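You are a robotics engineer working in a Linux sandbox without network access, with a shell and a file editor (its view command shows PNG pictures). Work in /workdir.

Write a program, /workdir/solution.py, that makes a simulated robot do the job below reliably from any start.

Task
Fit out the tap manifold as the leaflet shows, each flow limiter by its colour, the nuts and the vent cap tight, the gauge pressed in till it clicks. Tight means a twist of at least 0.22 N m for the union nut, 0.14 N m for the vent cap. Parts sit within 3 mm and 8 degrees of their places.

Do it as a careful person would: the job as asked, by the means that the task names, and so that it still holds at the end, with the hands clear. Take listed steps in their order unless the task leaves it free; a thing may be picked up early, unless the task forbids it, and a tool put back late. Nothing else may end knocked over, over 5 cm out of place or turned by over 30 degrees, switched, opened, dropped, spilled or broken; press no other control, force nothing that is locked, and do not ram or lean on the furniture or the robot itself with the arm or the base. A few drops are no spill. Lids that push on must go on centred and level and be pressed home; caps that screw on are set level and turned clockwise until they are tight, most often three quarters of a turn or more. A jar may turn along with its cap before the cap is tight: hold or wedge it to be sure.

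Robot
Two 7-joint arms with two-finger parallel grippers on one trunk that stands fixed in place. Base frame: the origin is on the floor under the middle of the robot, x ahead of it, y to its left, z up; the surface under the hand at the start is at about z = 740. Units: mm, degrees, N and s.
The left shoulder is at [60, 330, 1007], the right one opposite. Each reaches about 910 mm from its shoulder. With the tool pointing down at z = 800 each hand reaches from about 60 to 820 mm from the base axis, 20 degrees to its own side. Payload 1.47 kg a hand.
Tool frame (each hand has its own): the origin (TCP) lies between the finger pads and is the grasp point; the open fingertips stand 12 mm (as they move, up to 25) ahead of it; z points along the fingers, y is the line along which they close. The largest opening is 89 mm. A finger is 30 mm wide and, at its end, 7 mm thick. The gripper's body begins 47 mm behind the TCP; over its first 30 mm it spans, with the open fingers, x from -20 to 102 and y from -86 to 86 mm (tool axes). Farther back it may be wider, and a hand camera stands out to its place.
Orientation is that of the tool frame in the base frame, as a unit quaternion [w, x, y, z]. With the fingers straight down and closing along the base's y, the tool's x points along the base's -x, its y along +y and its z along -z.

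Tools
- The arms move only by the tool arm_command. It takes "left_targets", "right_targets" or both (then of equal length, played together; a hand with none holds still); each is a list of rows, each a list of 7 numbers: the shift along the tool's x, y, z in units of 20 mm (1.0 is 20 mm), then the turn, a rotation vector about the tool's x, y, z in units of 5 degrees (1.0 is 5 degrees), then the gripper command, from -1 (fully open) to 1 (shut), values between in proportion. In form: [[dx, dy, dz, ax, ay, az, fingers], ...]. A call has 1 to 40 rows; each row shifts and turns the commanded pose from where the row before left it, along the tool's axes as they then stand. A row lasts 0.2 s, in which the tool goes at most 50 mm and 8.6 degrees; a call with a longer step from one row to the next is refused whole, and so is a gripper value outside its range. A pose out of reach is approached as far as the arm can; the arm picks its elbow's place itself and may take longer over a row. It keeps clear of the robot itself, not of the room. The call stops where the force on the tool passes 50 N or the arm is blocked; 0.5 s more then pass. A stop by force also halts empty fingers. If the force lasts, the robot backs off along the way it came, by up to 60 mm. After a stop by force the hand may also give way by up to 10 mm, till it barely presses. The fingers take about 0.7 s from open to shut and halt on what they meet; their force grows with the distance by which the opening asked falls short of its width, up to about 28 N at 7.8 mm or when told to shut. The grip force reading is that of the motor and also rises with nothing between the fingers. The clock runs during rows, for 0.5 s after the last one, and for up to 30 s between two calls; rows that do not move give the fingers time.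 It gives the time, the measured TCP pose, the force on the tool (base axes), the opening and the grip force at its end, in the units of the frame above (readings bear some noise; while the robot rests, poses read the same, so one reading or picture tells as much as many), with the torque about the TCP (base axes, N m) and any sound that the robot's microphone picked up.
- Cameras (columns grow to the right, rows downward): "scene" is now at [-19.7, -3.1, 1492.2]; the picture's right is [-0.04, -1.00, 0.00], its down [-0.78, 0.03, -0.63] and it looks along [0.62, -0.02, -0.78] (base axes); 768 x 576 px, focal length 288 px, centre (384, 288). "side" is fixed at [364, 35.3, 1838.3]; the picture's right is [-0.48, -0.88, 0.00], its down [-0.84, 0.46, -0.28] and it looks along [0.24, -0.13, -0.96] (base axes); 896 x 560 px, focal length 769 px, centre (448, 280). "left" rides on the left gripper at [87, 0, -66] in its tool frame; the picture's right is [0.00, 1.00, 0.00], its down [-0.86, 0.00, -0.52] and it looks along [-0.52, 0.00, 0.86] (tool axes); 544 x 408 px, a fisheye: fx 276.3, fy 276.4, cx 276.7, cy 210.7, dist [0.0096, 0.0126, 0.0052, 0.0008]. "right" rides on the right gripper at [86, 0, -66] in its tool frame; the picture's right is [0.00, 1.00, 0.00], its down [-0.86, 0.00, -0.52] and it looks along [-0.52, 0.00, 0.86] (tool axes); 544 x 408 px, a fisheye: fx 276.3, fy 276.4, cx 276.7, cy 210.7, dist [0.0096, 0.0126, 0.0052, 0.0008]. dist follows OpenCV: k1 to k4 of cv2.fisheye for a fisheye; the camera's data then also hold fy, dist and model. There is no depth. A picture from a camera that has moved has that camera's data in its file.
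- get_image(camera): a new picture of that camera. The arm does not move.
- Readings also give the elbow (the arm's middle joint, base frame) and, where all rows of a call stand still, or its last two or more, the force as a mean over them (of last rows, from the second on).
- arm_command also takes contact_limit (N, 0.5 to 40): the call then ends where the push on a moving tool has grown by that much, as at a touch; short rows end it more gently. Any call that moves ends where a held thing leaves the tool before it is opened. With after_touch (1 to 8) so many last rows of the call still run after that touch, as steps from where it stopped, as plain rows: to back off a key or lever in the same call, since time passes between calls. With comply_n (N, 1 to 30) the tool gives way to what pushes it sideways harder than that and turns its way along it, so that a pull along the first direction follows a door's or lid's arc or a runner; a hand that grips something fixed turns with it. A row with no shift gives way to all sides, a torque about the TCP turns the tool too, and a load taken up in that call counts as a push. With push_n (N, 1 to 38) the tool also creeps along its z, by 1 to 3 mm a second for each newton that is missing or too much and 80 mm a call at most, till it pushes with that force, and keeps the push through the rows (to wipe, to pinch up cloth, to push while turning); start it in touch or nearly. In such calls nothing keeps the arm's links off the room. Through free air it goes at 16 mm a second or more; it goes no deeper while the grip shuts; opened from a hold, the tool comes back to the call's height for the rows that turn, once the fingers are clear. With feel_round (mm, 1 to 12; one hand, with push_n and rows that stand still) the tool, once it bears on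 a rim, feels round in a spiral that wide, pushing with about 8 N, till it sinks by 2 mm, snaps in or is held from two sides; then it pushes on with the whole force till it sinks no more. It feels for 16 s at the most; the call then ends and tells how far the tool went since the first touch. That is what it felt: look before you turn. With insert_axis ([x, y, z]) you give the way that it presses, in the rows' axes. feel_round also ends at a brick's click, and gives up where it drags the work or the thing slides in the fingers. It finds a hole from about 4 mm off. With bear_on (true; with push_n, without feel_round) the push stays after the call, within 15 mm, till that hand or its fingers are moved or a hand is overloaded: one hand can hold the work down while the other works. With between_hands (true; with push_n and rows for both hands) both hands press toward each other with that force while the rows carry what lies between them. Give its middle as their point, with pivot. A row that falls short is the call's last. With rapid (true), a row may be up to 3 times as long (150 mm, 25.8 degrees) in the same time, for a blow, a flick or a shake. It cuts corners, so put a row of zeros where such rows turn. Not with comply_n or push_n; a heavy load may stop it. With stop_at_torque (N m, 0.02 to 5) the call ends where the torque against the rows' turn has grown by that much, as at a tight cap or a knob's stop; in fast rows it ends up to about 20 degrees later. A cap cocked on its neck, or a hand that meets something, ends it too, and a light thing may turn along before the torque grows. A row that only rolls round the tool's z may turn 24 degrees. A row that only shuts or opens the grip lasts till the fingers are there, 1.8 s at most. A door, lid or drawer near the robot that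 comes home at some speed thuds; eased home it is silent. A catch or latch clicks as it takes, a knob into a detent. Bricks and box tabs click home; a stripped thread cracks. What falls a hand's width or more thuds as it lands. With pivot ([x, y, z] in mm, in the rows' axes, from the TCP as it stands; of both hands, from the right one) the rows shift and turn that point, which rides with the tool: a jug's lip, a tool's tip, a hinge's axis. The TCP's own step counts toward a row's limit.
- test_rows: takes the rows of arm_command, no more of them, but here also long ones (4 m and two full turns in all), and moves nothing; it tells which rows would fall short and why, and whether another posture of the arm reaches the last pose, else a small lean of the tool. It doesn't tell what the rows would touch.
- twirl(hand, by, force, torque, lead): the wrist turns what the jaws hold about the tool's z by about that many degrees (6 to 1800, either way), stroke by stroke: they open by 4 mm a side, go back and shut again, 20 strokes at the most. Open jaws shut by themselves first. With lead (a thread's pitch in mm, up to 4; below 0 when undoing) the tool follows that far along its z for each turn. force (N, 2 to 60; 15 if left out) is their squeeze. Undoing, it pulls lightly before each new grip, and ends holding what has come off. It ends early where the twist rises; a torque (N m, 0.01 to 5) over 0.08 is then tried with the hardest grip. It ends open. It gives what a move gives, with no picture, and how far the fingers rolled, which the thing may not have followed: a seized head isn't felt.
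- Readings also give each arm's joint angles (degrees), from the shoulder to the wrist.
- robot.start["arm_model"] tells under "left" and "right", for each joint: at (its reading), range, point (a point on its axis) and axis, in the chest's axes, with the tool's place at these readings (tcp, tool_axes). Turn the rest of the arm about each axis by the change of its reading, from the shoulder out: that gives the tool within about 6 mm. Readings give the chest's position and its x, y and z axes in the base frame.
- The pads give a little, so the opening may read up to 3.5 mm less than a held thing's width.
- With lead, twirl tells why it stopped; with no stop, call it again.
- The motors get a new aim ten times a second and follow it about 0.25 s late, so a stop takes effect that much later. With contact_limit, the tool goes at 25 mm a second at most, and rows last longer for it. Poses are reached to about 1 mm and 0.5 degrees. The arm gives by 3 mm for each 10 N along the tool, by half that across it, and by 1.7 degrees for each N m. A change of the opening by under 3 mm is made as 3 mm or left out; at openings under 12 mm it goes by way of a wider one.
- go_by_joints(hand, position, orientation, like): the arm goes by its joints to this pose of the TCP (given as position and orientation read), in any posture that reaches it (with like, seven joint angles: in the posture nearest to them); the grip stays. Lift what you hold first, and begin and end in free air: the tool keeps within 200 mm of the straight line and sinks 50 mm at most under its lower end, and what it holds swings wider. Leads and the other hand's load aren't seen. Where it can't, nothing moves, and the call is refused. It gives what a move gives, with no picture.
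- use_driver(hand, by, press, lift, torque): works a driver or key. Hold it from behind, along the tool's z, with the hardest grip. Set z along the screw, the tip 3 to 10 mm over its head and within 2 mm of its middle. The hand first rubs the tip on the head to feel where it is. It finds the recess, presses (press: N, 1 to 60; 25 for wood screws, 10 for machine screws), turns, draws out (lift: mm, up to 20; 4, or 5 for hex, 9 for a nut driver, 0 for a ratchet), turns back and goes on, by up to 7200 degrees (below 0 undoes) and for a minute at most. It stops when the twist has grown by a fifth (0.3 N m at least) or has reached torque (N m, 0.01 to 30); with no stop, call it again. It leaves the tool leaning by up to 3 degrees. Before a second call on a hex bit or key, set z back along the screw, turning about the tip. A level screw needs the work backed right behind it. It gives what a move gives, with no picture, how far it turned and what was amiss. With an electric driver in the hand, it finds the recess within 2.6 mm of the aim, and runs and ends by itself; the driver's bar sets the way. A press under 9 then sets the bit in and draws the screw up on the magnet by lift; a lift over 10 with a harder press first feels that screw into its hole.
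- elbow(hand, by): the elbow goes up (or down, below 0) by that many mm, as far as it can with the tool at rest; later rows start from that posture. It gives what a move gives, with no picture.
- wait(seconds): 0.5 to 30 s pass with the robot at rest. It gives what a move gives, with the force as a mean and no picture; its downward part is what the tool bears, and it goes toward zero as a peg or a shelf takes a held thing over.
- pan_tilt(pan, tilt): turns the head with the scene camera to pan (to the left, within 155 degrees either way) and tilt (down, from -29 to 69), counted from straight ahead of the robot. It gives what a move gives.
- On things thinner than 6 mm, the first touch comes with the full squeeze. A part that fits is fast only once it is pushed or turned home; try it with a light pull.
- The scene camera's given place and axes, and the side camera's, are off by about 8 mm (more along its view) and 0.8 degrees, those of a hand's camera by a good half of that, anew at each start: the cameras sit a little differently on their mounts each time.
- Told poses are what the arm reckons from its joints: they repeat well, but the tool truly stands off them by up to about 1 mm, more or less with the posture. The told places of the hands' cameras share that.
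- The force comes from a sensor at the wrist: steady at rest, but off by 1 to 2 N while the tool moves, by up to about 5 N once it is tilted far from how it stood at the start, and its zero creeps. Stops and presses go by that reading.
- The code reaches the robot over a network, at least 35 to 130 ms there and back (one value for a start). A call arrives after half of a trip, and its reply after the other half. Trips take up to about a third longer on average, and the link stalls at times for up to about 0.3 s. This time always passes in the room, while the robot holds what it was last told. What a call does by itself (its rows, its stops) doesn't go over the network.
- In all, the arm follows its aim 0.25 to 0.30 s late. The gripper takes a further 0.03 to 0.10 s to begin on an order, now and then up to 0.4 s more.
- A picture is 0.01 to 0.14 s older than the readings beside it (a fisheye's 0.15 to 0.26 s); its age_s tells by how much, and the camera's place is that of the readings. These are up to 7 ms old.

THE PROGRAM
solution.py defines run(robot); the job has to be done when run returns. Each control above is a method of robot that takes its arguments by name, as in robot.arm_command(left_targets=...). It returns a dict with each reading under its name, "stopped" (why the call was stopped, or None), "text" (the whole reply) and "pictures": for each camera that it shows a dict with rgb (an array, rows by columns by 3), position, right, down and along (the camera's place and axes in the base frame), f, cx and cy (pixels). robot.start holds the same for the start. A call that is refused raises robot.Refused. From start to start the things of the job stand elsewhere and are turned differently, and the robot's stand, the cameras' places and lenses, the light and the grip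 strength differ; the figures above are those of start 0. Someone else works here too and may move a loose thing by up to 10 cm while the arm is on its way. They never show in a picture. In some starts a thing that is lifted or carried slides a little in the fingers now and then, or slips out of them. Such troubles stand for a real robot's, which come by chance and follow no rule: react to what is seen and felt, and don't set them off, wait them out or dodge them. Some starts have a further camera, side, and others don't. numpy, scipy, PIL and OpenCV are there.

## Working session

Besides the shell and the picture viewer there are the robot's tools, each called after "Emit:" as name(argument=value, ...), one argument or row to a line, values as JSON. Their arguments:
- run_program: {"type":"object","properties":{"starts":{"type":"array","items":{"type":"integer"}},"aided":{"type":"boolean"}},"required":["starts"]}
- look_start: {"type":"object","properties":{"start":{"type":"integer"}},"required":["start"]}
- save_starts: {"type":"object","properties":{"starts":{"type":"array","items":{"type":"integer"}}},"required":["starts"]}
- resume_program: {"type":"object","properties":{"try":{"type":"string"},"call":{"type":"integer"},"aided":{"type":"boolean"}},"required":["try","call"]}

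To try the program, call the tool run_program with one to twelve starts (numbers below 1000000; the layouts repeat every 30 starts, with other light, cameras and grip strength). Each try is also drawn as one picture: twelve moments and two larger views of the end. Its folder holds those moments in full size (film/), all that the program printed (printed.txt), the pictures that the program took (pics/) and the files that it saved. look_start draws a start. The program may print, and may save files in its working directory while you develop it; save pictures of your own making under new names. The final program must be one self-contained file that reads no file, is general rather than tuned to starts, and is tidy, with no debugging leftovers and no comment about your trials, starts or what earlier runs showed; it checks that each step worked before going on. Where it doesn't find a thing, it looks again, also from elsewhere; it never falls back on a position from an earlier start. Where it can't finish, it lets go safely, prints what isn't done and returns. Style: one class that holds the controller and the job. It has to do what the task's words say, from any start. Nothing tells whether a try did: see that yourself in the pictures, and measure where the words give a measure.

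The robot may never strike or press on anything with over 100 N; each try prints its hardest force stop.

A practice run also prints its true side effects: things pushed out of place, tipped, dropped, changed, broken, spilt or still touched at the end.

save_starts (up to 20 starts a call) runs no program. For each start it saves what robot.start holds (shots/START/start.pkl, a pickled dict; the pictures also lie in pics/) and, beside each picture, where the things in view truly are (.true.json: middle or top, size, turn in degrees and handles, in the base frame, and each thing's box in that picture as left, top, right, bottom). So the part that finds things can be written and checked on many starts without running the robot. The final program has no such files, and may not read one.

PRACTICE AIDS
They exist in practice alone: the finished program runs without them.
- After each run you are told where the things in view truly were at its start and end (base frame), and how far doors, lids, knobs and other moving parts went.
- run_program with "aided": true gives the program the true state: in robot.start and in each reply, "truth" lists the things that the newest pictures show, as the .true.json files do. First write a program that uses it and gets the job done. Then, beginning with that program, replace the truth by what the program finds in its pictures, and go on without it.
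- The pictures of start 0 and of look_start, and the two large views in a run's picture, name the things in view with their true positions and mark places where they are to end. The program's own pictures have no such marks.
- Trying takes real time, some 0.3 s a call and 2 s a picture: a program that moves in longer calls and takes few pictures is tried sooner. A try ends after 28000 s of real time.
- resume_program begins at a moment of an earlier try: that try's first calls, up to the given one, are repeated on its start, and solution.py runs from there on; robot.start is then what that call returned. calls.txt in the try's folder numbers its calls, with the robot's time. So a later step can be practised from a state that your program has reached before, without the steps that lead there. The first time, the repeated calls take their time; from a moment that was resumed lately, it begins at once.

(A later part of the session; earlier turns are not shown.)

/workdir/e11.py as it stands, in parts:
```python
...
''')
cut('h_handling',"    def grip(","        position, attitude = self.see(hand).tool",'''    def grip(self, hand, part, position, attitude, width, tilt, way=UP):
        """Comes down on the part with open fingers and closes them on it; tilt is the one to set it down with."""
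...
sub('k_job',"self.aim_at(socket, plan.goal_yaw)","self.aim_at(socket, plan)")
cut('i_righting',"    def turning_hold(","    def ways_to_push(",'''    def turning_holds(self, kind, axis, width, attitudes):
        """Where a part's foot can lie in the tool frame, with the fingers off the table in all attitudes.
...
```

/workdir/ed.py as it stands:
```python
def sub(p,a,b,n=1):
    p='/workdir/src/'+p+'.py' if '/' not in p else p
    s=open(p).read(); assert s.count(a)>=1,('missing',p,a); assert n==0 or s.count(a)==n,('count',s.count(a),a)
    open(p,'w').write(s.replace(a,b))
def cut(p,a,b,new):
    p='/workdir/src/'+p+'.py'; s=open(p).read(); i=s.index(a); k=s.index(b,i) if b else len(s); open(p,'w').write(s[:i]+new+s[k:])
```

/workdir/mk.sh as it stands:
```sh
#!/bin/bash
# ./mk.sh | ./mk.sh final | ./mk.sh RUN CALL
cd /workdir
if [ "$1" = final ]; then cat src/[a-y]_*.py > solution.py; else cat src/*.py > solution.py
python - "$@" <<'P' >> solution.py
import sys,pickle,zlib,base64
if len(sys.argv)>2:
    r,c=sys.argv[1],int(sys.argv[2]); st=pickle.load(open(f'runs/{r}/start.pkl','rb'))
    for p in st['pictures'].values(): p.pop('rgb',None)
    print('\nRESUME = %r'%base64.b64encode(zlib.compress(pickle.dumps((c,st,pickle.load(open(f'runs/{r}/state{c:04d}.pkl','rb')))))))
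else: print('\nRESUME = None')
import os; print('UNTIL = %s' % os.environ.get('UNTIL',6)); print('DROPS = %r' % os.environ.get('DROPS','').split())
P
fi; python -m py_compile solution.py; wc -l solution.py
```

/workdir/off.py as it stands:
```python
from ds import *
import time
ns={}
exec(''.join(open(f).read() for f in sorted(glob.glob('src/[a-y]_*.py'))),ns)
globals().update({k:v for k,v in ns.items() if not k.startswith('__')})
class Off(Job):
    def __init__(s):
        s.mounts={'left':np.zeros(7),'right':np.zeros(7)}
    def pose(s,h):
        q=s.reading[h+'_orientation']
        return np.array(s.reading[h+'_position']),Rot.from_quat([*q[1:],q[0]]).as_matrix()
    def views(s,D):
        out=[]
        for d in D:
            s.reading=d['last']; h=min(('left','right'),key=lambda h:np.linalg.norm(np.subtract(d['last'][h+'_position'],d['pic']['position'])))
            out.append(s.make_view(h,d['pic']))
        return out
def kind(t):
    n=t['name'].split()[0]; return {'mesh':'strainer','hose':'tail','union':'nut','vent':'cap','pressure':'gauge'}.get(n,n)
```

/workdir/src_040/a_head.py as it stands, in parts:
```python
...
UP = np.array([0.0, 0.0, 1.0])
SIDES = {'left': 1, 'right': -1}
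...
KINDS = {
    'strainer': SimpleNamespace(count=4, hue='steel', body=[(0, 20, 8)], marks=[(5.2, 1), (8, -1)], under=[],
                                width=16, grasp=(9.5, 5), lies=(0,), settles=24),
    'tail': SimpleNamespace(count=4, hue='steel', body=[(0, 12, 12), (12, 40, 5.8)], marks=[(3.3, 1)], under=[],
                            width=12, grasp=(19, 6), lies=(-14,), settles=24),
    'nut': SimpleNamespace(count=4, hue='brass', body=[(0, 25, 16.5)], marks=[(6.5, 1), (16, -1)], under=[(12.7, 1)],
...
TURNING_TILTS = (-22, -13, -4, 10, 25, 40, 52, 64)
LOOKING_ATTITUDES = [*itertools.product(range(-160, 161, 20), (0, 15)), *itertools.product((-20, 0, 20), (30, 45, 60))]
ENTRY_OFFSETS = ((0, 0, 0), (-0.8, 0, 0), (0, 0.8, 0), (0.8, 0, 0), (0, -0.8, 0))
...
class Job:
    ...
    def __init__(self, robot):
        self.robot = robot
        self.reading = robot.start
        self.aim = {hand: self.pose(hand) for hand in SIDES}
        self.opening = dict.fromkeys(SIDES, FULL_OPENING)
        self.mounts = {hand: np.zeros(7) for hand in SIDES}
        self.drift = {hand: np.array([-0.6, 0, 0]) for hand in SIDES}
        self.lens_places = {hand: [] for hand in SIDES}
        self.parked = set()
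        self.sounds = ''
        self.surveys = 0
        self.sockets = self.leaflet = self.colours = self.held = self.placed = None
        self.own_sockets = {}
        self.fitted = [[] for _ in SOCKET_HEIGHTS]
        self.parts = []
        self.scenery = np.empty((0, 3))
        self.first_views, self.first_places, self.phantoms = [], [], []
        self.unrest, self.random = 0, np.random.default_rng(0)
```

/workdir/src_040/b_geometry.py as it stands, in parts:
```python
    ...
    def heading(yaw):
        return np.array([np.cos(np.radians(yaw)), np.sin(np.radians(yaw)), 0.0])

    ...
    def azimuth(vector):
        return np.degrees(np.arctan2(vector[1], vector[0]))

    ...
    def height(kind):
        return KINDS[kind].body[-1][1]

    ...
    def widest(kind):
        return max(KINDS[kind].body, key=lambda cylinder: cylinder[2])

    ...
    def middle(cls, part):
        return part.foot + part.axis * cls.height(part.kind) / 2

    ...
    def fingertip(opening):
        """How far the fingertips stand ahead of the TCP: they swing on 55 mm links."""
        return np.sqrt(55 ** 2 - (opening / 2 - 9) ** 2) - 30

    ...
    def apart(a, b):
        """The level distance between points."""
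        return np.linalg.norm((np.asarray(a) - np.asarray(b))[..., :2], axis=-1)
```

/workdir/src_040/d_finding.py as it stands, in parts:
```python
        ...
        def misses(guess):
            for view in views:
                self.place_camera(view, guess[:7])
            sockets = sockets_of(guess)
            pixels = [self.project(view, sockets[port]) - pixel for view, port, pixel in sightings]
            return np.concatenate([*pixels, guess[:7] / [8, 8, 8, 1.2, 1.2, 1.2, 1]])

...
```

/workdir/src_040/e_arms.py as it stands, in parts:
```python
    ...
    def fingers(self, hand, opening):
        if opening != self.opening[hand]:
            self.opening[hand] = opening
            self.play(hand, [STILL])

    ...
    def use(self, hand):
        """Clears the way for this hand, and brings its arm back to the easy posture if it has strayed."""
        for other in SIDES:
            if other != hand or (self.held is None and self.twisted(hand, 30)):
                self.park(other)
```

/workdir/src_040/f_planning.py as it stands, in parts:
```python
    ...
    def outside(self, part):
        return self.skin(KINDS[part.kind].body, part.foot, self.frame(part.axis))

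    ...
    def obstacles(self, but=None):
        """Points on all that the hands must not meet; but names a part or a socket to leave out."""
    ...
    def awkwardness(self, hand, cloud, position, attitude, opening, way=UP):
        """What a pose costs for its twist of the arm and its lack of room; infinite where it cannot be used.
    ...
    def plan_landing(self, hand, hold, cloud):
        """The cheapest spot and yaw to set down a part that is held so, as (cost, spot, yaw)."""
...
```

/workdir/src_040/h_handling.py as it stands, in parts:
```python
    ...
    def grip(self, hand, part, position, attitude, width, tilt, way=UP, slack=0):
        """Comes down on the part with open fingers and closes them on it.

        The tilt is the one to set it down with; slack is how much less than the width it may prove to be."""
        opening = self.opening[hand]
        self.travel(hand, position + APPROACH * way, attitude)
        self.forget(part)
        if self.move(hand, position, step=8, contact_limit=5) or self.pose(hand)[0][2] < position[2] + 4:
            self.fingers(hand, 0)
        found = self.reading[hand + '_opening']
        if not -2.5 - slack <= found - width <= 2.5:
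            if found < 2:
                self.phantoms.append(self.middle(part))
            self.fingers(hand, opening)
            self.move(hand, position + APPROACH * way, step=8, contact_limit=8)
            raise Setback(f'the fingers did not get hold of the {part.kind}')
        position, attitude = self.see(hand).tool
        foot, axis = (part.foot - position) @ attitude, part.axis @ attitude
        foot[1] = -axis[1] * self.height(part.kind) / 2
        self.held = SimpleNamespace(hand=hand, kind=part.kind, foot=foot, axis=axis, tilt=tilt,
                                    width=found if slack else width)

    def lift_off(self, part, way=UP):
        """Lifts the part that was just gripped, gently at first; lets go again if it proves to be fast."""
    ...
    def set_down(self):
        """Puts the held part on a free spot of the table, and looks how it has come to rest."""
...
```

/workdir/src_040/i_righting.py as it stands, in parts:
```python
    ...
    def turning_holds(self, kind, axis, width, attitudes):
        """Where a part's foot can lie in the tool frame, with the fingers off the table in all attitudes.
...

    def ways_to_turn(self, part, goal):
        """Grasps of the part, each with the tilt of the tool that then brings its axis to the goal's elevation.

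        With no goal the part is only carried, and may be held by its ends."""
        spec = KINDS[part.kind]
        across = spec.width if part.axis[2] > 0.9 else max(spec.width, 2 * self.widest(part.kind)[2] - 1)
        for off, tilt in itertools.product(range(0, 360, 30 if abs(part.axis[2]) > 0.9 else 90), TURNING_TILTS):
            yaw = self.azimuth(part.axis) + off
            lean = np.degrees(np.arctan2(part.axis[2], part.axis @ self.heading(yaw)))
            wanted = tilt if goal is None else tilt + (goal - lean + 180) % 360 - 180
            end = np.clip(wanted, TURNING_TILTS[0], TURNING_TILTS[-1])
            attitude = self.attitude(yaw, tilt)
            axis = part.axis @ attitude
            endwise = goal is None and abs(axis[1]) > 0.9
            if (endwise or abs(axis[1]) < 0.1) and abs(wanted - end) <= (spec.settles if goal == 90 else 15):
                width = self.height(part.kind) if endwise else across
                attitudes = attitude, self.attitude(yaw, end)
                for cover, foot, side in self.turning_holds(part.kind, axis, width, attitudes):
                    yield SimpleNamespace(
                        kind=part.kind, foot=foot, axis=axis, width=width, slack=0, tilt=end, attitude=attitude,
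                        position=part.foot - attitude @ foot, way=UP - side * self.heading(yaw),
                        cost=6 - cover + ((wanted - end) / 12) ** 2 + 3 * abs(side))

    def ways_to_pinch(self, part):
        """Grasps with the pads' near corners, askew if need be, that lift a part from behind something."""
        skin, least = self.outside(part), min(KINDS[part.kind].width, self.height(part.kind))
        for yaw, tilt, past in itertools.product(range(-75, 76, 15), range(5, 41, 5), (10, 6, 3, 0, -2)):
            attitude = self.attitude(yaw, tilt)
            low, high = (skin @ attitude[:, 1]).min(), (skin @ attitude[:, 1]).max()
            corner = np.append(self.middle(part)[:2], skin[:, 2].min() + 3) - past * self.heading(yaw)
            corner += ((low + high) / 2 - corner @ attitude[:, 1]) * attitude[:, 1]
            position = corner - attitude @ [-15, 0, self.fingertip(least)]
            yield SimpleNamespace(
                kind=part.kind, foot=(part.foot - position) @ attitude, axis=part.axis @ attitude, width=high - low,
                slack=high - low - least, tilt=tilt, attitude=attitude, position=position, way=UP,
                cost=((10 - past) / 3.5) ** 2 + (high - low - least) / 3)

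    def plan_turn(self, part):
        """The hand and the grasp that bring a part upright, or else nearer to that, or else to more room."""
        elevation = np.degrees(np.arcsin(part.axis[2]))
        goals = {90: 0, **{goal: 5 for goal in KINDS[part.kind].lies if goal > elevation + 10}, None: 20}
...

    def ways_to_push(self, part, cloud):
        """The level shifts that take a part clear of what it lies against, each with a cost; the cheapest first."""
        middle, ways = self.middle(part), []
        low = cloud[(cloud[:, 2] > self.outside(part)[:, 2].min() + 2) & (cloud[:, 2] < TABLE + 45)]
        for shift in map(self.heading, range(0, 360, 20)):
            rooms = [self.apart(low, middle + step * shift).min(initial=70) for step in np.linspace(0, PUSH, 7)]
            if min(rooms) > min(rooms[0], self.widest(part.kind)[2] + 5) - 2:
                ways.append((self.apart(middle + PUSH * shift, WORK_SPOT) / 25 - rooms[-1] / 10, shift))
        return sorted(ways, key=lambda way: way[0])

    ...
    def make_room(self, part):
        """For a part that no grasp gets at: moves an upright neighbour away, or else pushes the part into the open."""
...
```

View /workdir/tmp/s.png

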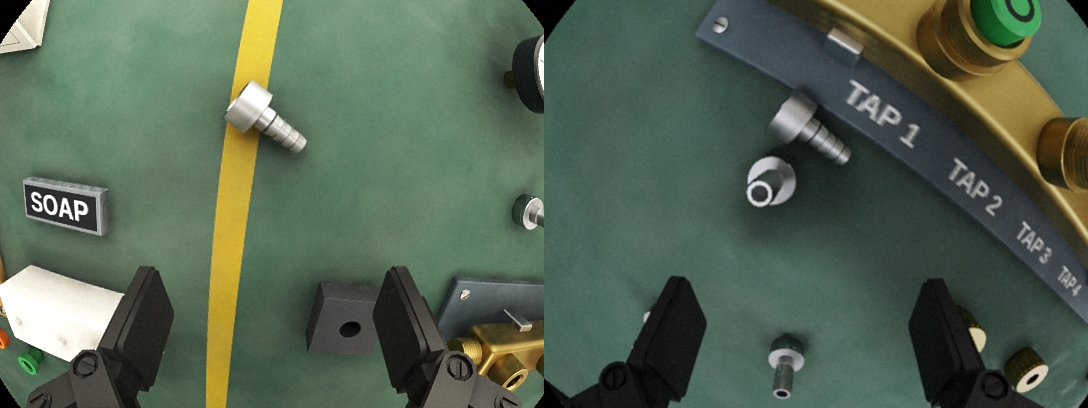

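```bash
cd /workdir && python - <<'E'
from ed import *
cut('i_righting','''    def ways_to_turn(self, part, goal):''','''    def ways_to_push(self''','''    def ways_to_turn(self, part, goal):
        """Grasps of the part, each with the tilt of the tool that then brings its axis to the goal's elevation."""
        spec = KINDS[part.kind]
        width = spec.width if part.axis[2] > 0.9 else max(spec.width, 2 * self.widest(part.kind)[2] - 1)
        for off, tilt in itertools.product(range(0, 360, 30 if abs(part.axis[2]) > 0.9 else 180), TURNING_TILTS):
            yaw = self.azimuth(part.axis) + off
            lean = np.degrees(np.arctan2(part.axis[2], part.axis @ self.heading(yaw)))
            wanted = tilt + (goal - lean + 180) % 360 - 180
            end = np.clip(wanted, TURNING_TILTS[0], TURNING_TILTS[-1])
            if abs(wanted - end) <= (spec.settles if goal == 90 else 15):
                attitude = self.attitude(yaw, tilt)
                axis, attitudes = part.axis @ attitude, (attitude, self.attitude(yaw, end))
                for cover, foot, side in self.turning_holds(part.kind, axis, width, attitudes):
                    yield SimpleNamespace(
                        kind=part.kind, foot=foot, axis=axis, width=width, slack=0, tilt=end, attitude=attitude,
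                        position=part.foot - attitude @ foot, way=UP - side * self.heading(yaw),
                        cost=6 - cover + ((wanted - end) / 12) ** 2 + 3 * abs(side))

    def ways_to_pinch(self, part):
        """Grasps from any side, also askew or with just the pads' corners, that only serve to carry a part off."""
        skin, least = self.outside(part), min(KINDS[part.kind].width, self.height(part.kind))
        tip = self.fingertip(least)
        for off, tilt in itertools.product(range(0, 360, 15), PINCHING_TILTS):
            yaw = self.azimuth(part.axis) + off
            attitude = self.attitude(yaw, tilt)
            across = skin @ attitude[:, 1]
            touches = np.array([skin[abs(across - side) < 1.5].mean(0) for side in (across.min(), across.max())])
            level = max(skin[:, 2].min() + 2.5 + 15 * abs(attitude[2, 0]), touches[:, 2].min() - 8)
            for ahead in range(-16, 17, 4):
                position = np.append((touches.mean(0) - ahead * self.heading(yaw))[:2], level) - tip * attitude[:, 2]
                x, _, z = ((touches - position) @ attitude).T
                cover = min(15 - abs(x).max(), tip - z.max(), 6)
                if cover > -1:
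                    yield SimpleNamespace(
                        kind=part.kind, foot=(part.foot - position) @ attitude, axis=part.axis @ attitude,
                        width=np.ptp(across), slack=np.ptp(across) - least, tilt=tilt, attitude=attitude,
                        position=position, way=UP - (ahead > 9) * self.heading(yaw),
                        cost=((6 - cover) / 2) ** 2 + np.hypot(np.ptp(x), np.ptp(z)) / 2.5)

    def missed(self, part):
        """The lines along which the fingers have failed to get hold of the part where it is."""
        return [line for place, line in self.misses if self.apart(place, self.middle(part)) < 25]

    def plan_turn(self, part):
        """The hand and the grasp that bring a part upright, or else nearer to that, or else to more room."""
        elevation = np.degrees(np.arcsin(part.axis[2]))
        goals = {90: 0, **{goal: 5 for goal in KINDS[part.kind].lies if goal > elevation + 10}}
        grasps = [(cost + grasp.cost, grasp) for goal, cost in goals.items() for grasp in self.ways_to_turn(part, goal)]
        grasps += [(20 + grasp.cost, grasp) for grasp in self.ways_to_pinch(part)]
        cloud, missed, best = self.obstacles(but=part), self.missed(part), (np.inf, None, None)
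        for (cost, grasp), hand in itertools.product(sorted(grasps, key=lambda option: option[0]), SIDES):
            cost += 8 * sum(abs(line @ grasp.attitude[:, 1]) > 0.93 for line in missed)
            if cost < best[0]:
                cost += self.awkwardness(hand, cloud, grasp.position, grasp.attitude, grasp.width + 10, grasp.way)
            if cost < best[0]:
                cost += self.plan_landing(hand, grasp, cloud)[0]
                best = min(best, (cost, hand, grasp), key=lambda option: option[0])
        return best[1:]

    def turn_over(self, part):
        """Takes a part that is toppled or hemmed in, tilts the hand as needed and sets the part down in the open."""
        hand, grasp = self.plan_turn(part)
        if grasp is None or (len(self.missed(part)) > 1 and self.random.random() < 0.4):
            return self.make_room(part)
        self.use(hand)
        self.fingers(hand, grasp.width + 10)
        self.grip(hand, part, grasp.position, grasp.attitude, grasp.width, grasp.tilt, grasp.way, grasp.slack)
        self.lift_off(part, grasp.way)
        self.set_down()

''')
sub('a_head','''LOOKING_ATTITUDES =''','''PINCHING_TILTS = (-13, -4, 5, 10, 15, 20, 25, 32, 40)
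LOOKING_ATTITUDES =''')
sub('a_head','''self.first_views, self.first_places, self.phantoms = [], [], []''','''self.first_views, self.first_places, self.phantoms, self.misses = [], [], [], []''')
sub('h_handling','''            if found < 2:
''','''            self.misses.append((self.middle(part), attitude[:, 1]))
            if found < 2:
''')
E
./mk.sh >/dev/null; grep -n "class Replay" -A14 v.py | cut -c1-200 | head -18; sed -i 's/elif abs(w.axis\[1\])>0.9 or .*: res=.carry./elif w.slack or w.axis[2]>9: res="pinch"/' t19.py; grep -n pinch t19.py | cut -c1-80; for s in 46 48; do grep "^#[0-9]* turn_over {kind=tail" runs/041_start$s/log.txt | head -1 | cut -c1-30; done
```

```text
15:class Replay(Off):
16-    def __init__(s,run,state=None):
17-        s.run_=run; st=sorted(glob.glob(f'/workdir/runs/{run}/state*.pkl'))
18-        vars(s).update(pickle.load(open(st[state or 0],'rb')))
19-        s.robot=SimpleNamespace(start=pickle.load(open(f'/workdir/runs/{run}/start.pkl','rb')))
20-        s.phantoms=getattr(s,'phantoms',[]); s.placed=getattr(s,'placed',None)
21-    def first(s):
22-        s0=pickle.load(open(sorted(glob.glob(f'/workdir/runs/{s.run_}/state*.pkl'))[0],'rb'))
23-        s.first_places=[s.middle(p) for p in s0['parts']]; s.first_views=[s.view(n) for n in range(34)]
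24-    def view(s,n):
25-        d=load(s.run_,n); s.reading=d['last']; s.d=d; s.held=d['held']; s.mounts[d['hand']]=d['mount'] if d['mount'].any() else s.mounts[d['hand']]
26-        v=s.make_view(d['hand'],d['pic']); v.n=n; return v
27-def crops(j,ns,pt,count=6,half=22,size=220):
28-    vs=[j.view(n) for n in ns]; vs=j.nearest(vs,np.array(pt,float),count); out=[]
29-    for v in vs:
26:    elif w.slack or w.axis[2]>9: res="pinch"
#1223 turn_over {kind=tail foo
#544 turn_over {kind=tail foot
```

```bash
cd /workdir && ls && wc -l src/*.py && cat mk.sh && cat src/i_righting.py
```

```text
__pycache__
base.py
cal0.py
cal1.py
chk.py
d1.py
ds.py
e1.py
e10.py
e11.py
e2.py
e3.py
e4.py
e5.py
e6.py
e7.py
e8.py
e9.py
ed.py
geo.py
kin.py
m1.py
m2.py
m3.py
mk.sh
off.py
p1.py
p10.py
p2.py
p3.py
p4.py
p5.py
p6.py
p7.py
p8.py
p9.py
pics
runs
s1.py
scan.py
shots
show.py
sm.sh
solution.py
src
src_020
src_029
src_033
src_040
st.py
start0
t1.py
t10.py
t11.py
t12.py
t13.py
t14.py
t15.py
t16.py
t17.py
t18.py
t19.py
t2.py
t20.py
t21.py
t22.py
t23.py
t24.py
t25.py
t3.py
t4.py
t5.py
t6.py
t7.py
t8.py
t9.py
tmp
v.py
x1.py
x2.py
x3.py
x4.py
  103 src/a_head.py
   92 src/b_geometry.py
  124 src/c_pictures.py
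  258 src/d_finding.py
  156 src/e_arms.py
  193 src/f_planning.py
   89 src/g_survey.py
  182 src/h_handling.py
  192 src/i_righting.py
   89 src/j_fastening.py
  143 src/k_job.py
  154 src/z_dev.py
 1775 total
#!/bin/bash
# ./mk.sh | ./mk.sh final | ./mk.sh RUN CALL
cd /workdir
if [ "$1" = final ]; then cat src/[a-y]_*.py > solution.py; else cat src/*.py > solution.py
python - "$@" <<'P' >> solution.py
import sys,pickle,zlib,base64
if len(sys.argv)>2:
    r,c=sys.argv[1],int(sys.argv[2]); st=pickle.load(open(f'runs/{r}/start.pkl','rb'))
    for p in st['pictures'].values(): p.pop('rgb',None)
    print('\nRESUME = %r'%base64.b64encode(zlib.compress(pickle.dumps((c,st,pickle.load(open(f'runs/{r}/state{c:04d}.pkl','rb')))))))
else: print('\nRESUME = None')
import os; print('UNTIL = %s' % os.environ.get('UNTIL',6)); print('DROPS = %r' % os.environ.get('DROPS','').split())
P
fi; python -m py_compile solution.py; wc -l solution.py
    # ---------------------------------------------------------------- righting a toppled part

    def turning_holds(self, kind, axis, width, attitudes):
        """Where a part's foot can lie in the tool frame, with the fingers off the table in all attitudes.

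        The axis is given in tool axes. Yields how deeply the pads cover the part, the foot, and the side:
        0 for the best hold, 1 or -1 for one that keeps the fingers short of what is beyond or before the part."""
        bottom, top, _ = self.widest(kind)
        floor, tip = 0, self.fingertip(width)
        if (attitudes[0] @ axis)[2] > 0.9:
            floor, top, _ = KINDS[kind].body[-1]
            bottom = top - 16
        x, z = np.meshgrid(np.arange(-25, 25.1, 0.5), np.arange(tip - 25, tip + 5, 0.5))
        middles = np.stack([x, 0 * x, z], -1).reshape(-1, 3)
        feet = middles - axis * (bottom + top) / 2
        line = feet[:, None] + np.linspace(bottom, top, 9)[:, None] * axis
        cover = np.clip(np.minimum(15 - abs(line[..., 0]), tip - line[..., 2]), 0, 6).mean(1)
        cover -= 0.01 * np.linalg.norm(middles - [0, 0, tip - 8], axis=1)
        for attitude in attitudes:
            up = UP @ attitude
            gap = tip * up[2] - 15 * abs(up[0]) - feet @ up + self.foot_height(kind, attitude @ axis) - floor
            cover -= 10 * np.maximum(2 - gap, 0)
        ahead = middles @ np.cross(UP @ attitudes[0], (0, 1, 0))
        for side in (0, 1, -1):
            best = np.argmax(np.where(cover > 2.4, side * ahead, -99) if side else cover)
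            if cover[best] > (2.4 if side else 1.5):
                yield cover[best], feet[best], side

    def ways_to_turn(self, part, goal):
        """Grasps of the part, each with the tilt of the tool that then brings its axis to the goal's elevation."""
        spec = KINDS[part.kind]
        width = spec.width if part.axis[2] > 0.9 else max(spec.width, 2 * self.widest(part.kind)[2] - 1)
        for off, tilt in itertools.product(range(0, 360, 30 if abs(part.axis[2]) > 0.9 else 180), TURNING_TILTS):
            yaw = self.azimuth(part.axis) + off
            lean = np.degrees(np.arctan2(part.axis[2], part.axis @ self.heading(yaw)))
            wanted = tilt + (goal - lean + 180) % 360 - 180
            end = np.clip(wanted, TURNING_TILTS[0], TURNING_TILTS[-1])
            if abs(wanted - end) <= (spec.settles if goal == 90 else 15):
                attitude = self.attitude(yaw, tilt)
                axis, attitudes = part.axis @ attitude, (attitude, self.attitude(yaw, end))
                for cover, foot, side in self.turning_holds(part.kind, axis, width, attitudes):
                    yield SimpleNamespace(
                        kind=part.kind, foot=foot, axis=axis, width=width, slack=0, tilt=end, attitude=attitude,
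                        position=part.foot - attitude @ foot, way=UP - side * self.heading(yaw),
                        cost=6 - cover + ((wanted - end) / 12) ** 2 + 3 * abs(side))

    def ways_to_pinch(self, part):
        """Grasps from any side, also askew or with just the pads' corners, that only serve to carry a part off."""
        skin, least = self.outside(part), min(KINDS[part.kind].width, self.height(part.kind))
        tip = self.fingertip(least)
        for off, tilt in itertools.product(range(0, 360, 15), PINCHING_TILTS):
            yaw = self.azimuth(part.axis) + off
            attitude = self.attitude(yaw, tilt)
            across = skin @ attitude[:, 1]
            touches = np.array([skin[abs(across - side) < 1.5].mean(0) for side in (across.min(), across.max())])
            level = max(skin[:, 2].min() + 2.5 + 15 * abs(attitude[2, 0]), touches[:, 2].min() - 8)
            for ahead in range(-16, 17, 4):
                position = np.append((touches.mean(0) - ahead * self.heading(yaw))[:2], level) - tip * attitude[:, 2]
                x, _, z = ((touches - position) @ attitude).T
                cover = min(15 - abs(x).max(), tip - z.max(), 6)
                if cover > -1:
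                    yield SimpleNamespace(
                        kind=part.kind, foot=(part.foot - position) @ attitude, axis=part.axis @ attitude,
                        width=np.ptp(across), slack=np.ptp(across) - least, tilt=tilt, attitude=attitude,
                        position=position, way=UP - (ahead > 9) * self.heading(yaw),
                        cost=((6 - cover) / 2) ** 2 + np.hypot(np.ptp(x), np.ptp(z)) / 2.5)

    def missed(self, part):
        """The lines along which the fingers have failed to get hold of the part where it is."""
        return [line for place, line in self.misses if self.apart(place, self.middle(part)) < 25]

    def plan_turn(self, part):
        """The hand and the grasp that bring a part upright, or else nearer to that, or else to more room."""
        elevation = np.degrees(np.arcsin(part.axis[2]))
        goals = {90: 0, **{goal: 5 for goal in KINDS[part.kind].lies if goal > elevation + 10}}
        grasps = [(cost + grasp.cost, grasp) for goal, cost in goals.items() for grasp in self.ways_to_turn(part, goal)]
        grasps += [(20 + grasp.cost, grasp) for grasp in self.ways_to_pinch(part)]
        cloud, missed, best = self.obstacles(but=part), self.missed(part), (np.inf, None, None)
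        for (cost, grasp), hand in itertools.product(sorted(grasps, key=lambda option: option[0]), SIDES):
            cost += 8 * sum(abs(line @ grasp.attitude[:, 1]) > 0.93 for line in missed)
            if cost < best[0]:
                cost += self.awkwardness(hand, cloud, grasp.position, grasp.attitude, grasp.width + 10, grasp.way)
            if cost < best[0]:
                cost += self.plan_landing(hand, grasp, cloud)[0]
                best = min(best, (cost, hand, grasp), key=lambda option: option[0])
        return best[1:]

    def turn_over(self, part):
        """Takes a part that is toppled or hemmed in, tilts the hand as needed and sets the part down in the open."""
        hand, grasp = self.plan_turn(part)
        if grasp is None or (len(self.missed(part)) > 1 and self.random.random() < 0.4):
            return self.make_room(part)
        self.use(hand)
        self.fingers(hand, grasp.width + 10)
        self.grip(hand, part, grasp.position, grasp.attitude, grasp.width, grasp.tilt, grasp.way, grasp.slack)
        self.lift_off(part, grasp.way)
        self.set_down()

    def ways_to_push(self, part, cloud):
        """The level shifts that take a part clear of what it lies against, each with a cost; the cheapest first."""
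        middle, ways = self.middle(part), []
        low = cloud[(cloud[:, 2] > self.outside(part)[:, 2].min() + 2) & (cloud[:, 2] < TABLE + 45)]
        for shift in map(self.heading, range(0, 360, 20)):
            rooms = [self.apart(low, middle + step * shift).min(initial=70) for step in np.linspace(0, PUSH, 7)]
            if min(rooms) > min(rooms[0], self.widest(part.kind)[2] + 5) - 2:
                ways.append((self.apart(middle + PUSH * shift, WORK_SPOT) / 25 - rooms[-1] / 10, shift))
        return sorted(ways, key=lambda way: way[0])

    def plan_push(self, part):
        """The hand, its attitude, and the start and end of a push with the shut fingertips."""
        middle, skin, cloud = self.middle(part), self.outside(part), self.obstacles(but=part)
        cloud = cloud[self.apart(cloud, middle) < 400]
        best = (np.inf, None, None, None, None)
        for (cost, shift), hand in itertools.product(self.ways_to_push(part, cloud), SIDES):
            for off, lean, roll in itertools.product(range(-90, 91, 30), (15, 30, 45), range(-90, 91, 45)):
                if cost + (abs(off) + abs(roll)) / 90 < best[0] - 2:
                    attitude = self.attitude(self.bearing(hand, middle) + off, lean) @ self.about_vertical(roll)
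                    tip = np.append(middle[:2], skin[:, 2].min() + 4 + abs(attitude[2, :2]) @ [15, 7.5])
                    end = tip - self.fingertip(0) * attitude[:, 2] + (PUSH - 20) * shift
                    start = end - PUSH * shift
                    while self.clearance(skin, start, attitude, 0) < 3:
                        start = start - 3 * shift
                    if self.clearance(cloud, (start + end) / 2, attitude, 0) > 0:
                        costs = [self.awkwardness(hand, cloud, place, attitude, 0) for place in (start, end)]
                        best = min(best, (cost + sum(costs) / 2, hand, attitude, start, end), key=lambda way: way[0])
        return best[1:]

    def make_room(self, part):
        """For a part that no grasp gets at: moves an upright neighbour away, or else pushes the part into the open."""
        for other in sorted(self.parts, key=lambda other: self.apart(other.foot, self.middle(part))):
            if (other is not part and other.axis[2] > 0.9 and self.apart(other.foot, self.middle(part)) < 70
                    and self.plan_carry(other).cost < np.inf):
                return self.relay(other)
        hand, attitude, start, end = self.plan_push(part)
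        if hand is None:
            raise Setback(f'no hand gets at the {part.kind}')
        self.use(hand)
        self.fingers(hand, 0)
        self.travel(hand, start + 45 * UP, attitude)
        if self.move(hand, start, step=8, contact_limit=5) or self.pose(hand)[0][2] < start[2] + 5:
            self.move(hand, np.append(end[:2], self.aim[hand][0][2]), step=3, contact_limit=6)
            part.foot = part.foot + (self.aim[hand][0] - start) * [1, 1, 0]
        self.rise(hand, 45, step=15)
        self.examine(part)

    def look_from(self, point, azimuth, elevations):
        """A view of the point from that side, at the first elevation that a hand gets to; None if there is none."""
        cloud = self.obstacles()
        for elevation in elevations:
            direction, options = self.direction(azimuth, elevation), []
            for hand, (off, tilt) in itertools.product(SIDES, LOOKING_ATTITUDES):
                yaw = self.bearing(hand, point) + off
                back, aside, _ = np.degrees(np.arcsin(direction @ self.attitude(yaw, tilt)))
                if not (-5 < back < 50 and abs(aside) < (33 if back < 30 else 11)):
                    continue
                for distance in range(140, 241, 20):
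                    position, attitude = self.camera_pose(hand, point + distance * direction, yaw, tilt)
                    if position[2] > TABLE + 55 and self.clearance(cloud, position, attitude, FULL_OPENING) > 12:
                        cost = (self.awkwardness(hand, cloud, position, attitude, FULL_OPENING) + distance / 30
                                + 2 * (hand in self.parked) + abs(off) / 120 + np.hypot(back - 25, aside) / 20)
                        options.append((cost, hand, position, attitude))
                        break
            cost, hand, *pose = min(options, key=lambda option: option[0], default=(np.inf, None))
            if cost < np.inf:
                self.use(hand)
                self.fingers(hand, FULL_OPENING)
                self.travel(hand, *pose)
                return self.see(hand)
        return None

    def examine(self, part):
        """Looks at a part from above and from three sides, and notes how it rests; forgets it if it is not there."""
        kind, place = part.kind, self.middle(part)
        self.forget(part)
        above = self.look_from(place, 180, (89, 78, 66))
        axes = self.resting_axes(kind, 10) if above else []
        fits = [(*self.match_resting(above, kind, place, axis, 15), axis) for axis in axes]
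        score, part.foot, part.axis = max(fits, key=lambda fit: fit[0], default=(0, part.foot, part.axis))
        if score < 0.4 or not self.wanted(part):
            return
        views = [self.look_from(self.middle(part), self.azimuth(part.axis) + off, (45, 56)) for off in (0, 90, 180)]
        views = list(filter(None, views))

        def merit(fit):
            score, foot, axis = fit
            middle = foot + axis * self.height(kind) / 2
            outlines = sum(self.match_resting(view, kind, middle, axis, 3)[0] for view in views)
            return score + outlines / 6 + 0.7 * self.match_ends([above, *views], kind, foot, axis)

        _, part.foot, part.axis = max((fit for fit in fits if fit[0] > score - 0.25), key=merit)
        self.parts.append(part)
```

```bash
cd /workdir && cat v.py && cat t18.py t19.py t25.py
```

```text
import pickle,sys,cv2,numpy as np
from off import *
def load(run,n):
    return pickle.load(open(f'/workdir/runs/{run}/v{n:03d}.pkl','rb'))
def sheet(run,ns,out='tmp/s.png',crop=None,scale=2,cols=4,gamma=1):
    ims=[]
    for n in ns:
        im=load(run,n)['pic']['rgb']
        if crop: im=im[crop[1]:crop[3],crop[0]:crop[2]]
        im=(255*(im/255.)**gamma).astype(np.uint8)
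        im=cv2.resize(im,None,fx=scale,fy=scale,interpolation=cv2.INTER_CUBIC)
        cv2.putText(im,str(n),(5,20),0,0.7,(255,255,0),2); ims.append(im)
    while len(ims)%cols: ims.append(0*ims[0])
    cv2.imwrite(out,np.vstack([np.hstack(ims[i:i+cols]) for i in range(0,len(ims),cols)])[...,::-1])
class Replay(Off):
    def __init__(s,run,state=None):
        s.run_=run; st=sorted(glob.glob(f'/workdir/runs/{run}/state*.pkl'))
        vars(s).update(pickle.load(open(st[state or 0],'rb')))
        s.robot=SimpleNamespace(start=pickle.load(open(f'/workdir/runs/{run}/start.pkl','rb')))
        s.phantoms=getattr(s,'phantoms',[]); s.placed=getattr(s,'placed',None)
    def first(s):
        s0=pickle.load(open(sorted(glob.glob(f'/workdir/runs/{s.run_}/state*.pkl'))[0],'rb'))
        s.first_places=[s.middle(p) for p in s0['parts']]; s.first_views=[s.view(n) for n in range(34)]
    def view(s,n):
        d=load(s.run_,n); s.reading=d['last']; s.d=d; s.held=d['held']; s.mounts[d['hand']]=d['mount'] if d['mount'].any() else s.mounts[d['hand']]
        v=s.make_view(d['hand'],d['pic']); v.n=n; return v
def crops(j,ns,pt,count=6,half=22,size=220):
    vs=[j.view(n) for n in ns]; vs=j.nearest(vs,np.array(pt,float),count); out=[]
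    for v in vs:
        u=j.project(v,pt); r=half*v.lens['f']/np.linalg.norm(v.position-pt)
        M=np.array([[size/2/r,0,size/2-u[0]*size/2/r],[0,size/2/r,size/2-u[1]*size/2/r]])
        im=cv2.warpAffine(v.lens['rgb'],M,(size,size),flags=cv2.INTER_CUBIC); cv2.putText(im,str(v.n),(3,14),0,.5,(255,255,0),1); out.append(im)
    while len(out)<count: out.append(np.zeros((size,size,3),np.uint8))
    return np.hstack(out)
def save(rows,out='tmp/s.png'): cv2.imwrite(out,np.vstack(rows)[...,::-1])
from v import *
np.set_printoptions(suppress=True,precision=2,linewidth=200)
def mk(r,call):
    st=sorted(glob.glob(f'runs/{r}/state*.pkl')); j=Replay(r,[i for i,s in enumerate(st) if int(s[-8:-4])>=call][0]); j.unrest=0; return j
if __name__=='__main__':
    j=mk('025_start23',1144); p=j.parts[0]; print(p)
    t=time.time(); print(j.plan_push(p),time.time()-t)
from v import *
import re
np.set_printoptions(suppress=True,precision=0,linewidth=200)
rng=np.random.default_rng(int(sys.argv[1])); runs=[r[5:] for r in glob.glob('runs/025*')+glob.glob('runs/024_start1[1237]')]
for it in range(int(sys.argv[2])):
    r=rng.choice(runs); L=open(f'runs/{r}/log.txt').read()
    ms=list(re.finditer(r'^#(\d+) install \{kind=(\w+) foot=\[(.*?)\].*\} (\d)',L,re.M)); m=ms[rng.integers(len(ms))]
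    st=sorted(glob.glob(f'runs/{r}/state*.pkl')); j=Replay(r,[i for i,s in enumerate(st) if int(s[-8:-4])==int(m[1])][0]); j.unrest=0
    k=m[2]; f=np.array(m[3].split(),float); p=min(j.parts,key=lambda p:j.apart(p.foot,f)); cloud=j.obstacles(but=p)
    for _ in range(100):
        c=f+rng.random()*(j.sockets[int(m[4])]-f)*0.8+rng.normal(0,35,3); az=rng.random()*360
        p.axis=j.direction(az,rng.choice(KINDS[k].lies)) if rng.random()<0.8 else -UP
        def hit(c):
            p.foot=j.resting(k,c,p.axis); s=j.outside(p); near=cloud[(j.apart(cloud,c)<45)&(cloud[:,2]>s[:,2].min()+1)]
            return j.on_manifold(c,18) or j.under_leaflet(c) or (len(near) and np.linalg.norm(near[:,None]-s,axis=-1).min()<4.5)
        if hit(c): continue
        if abs(p.axis[2])<0.1 and k!='gauge':
            for _ in range(int(rng.random()*60)):
                d=3*j.heading(az+90)
                if hit(c+d): break
                c=c+d
        hit(c); break
    t=time.time(); h,w=j.plan_turn(p); res='turn'
    if w is None:
        res='relay' if any(o is not p and j.apart(o.foot,c)<70 and j.plan_carry(o).cost<np.inf for o in j.parts) else 'push' if j.plan_push(p)[0] else 'FAIL'
    elif w.slack or w.axis[2]>9: res="pinch"
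    print(res,r,m[1],k,c[:2],'az %d el %d'%(az,np.degrees(np.arcsin(p.axis[2]))),'man',(c-j.sockets.mean(0))[:2],'leaf',j.leaflet,'%.0fs'%(time.time()-t),flush=True)
from t18 import *
import re
np.set_printoptions(suppress=True,precision=0,linewidth=200)
rng=np.random.default_rng(int(sys.argv[1])); runs=[r[5:] for r in glob.glob('runs/036*')+glob.glob('runs/032*')+glob.glob('runs/038*')]
C=[]
for r in runs:
    for m in re.finditer(r'^#(\d+) install \{kind=(strainer|tail) foot=\[(.*?)\].*\} (\d)',open(f'runs/{r}/log.txt').read(),re.M):
        if float(m[3].split()[0])>750: C.append((r,m))
for it in range(int(sys.argv[2])):
    r,m=C[rng.integers(len(C))]; j=mk(r,int(m[1])); k=m[2]; f=np.array(m[3].split(),float); p=min(j.parts,key=lambda p:j.apart(p.foot,f)); cloud=j.obstacles(but=p); X=j.sockets[0,0]
    for _ in range(300):
        c=np.array([X+20+rng.random()*60,f[1]+rng.normal(0,25),740]); az=rng.random()*360
        p.axis=j.direction(az,rng.choice(KINDS[k].lies)) if rng.random()<0.8 else UP*rng.choice([1,1,-1])
        p.foot=j.resting(k,c,p.axis); s=j.outside(p); near=cloud[(j.apart(cloud,c)<45)&(cloud[:,2]>s[:,2].min()+1)]
        if not (j.on_manifold(c,20) or (len(near) and np.linalg.norm(near[:,None]-s,axis=-1).min()<3)): break
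    t=time.time(); h,w=j.plan_turn(p); res='turn'
    if w is None: res='push' if j.plan_push(p)[0] else 'FAIL'
    elif w.slack: res='pinch'
    print(res,r,m[1],k,'dx %.0f'%(c[0]-X),'y %.0f'%c[1],'X %.0f'%X,'az %d el %d'%(az,np.degrees(np.arcsin(p.axis[2]))),'leaf',j.leaflet,'%.0fs'%(time.time()-t),flush=True)
```

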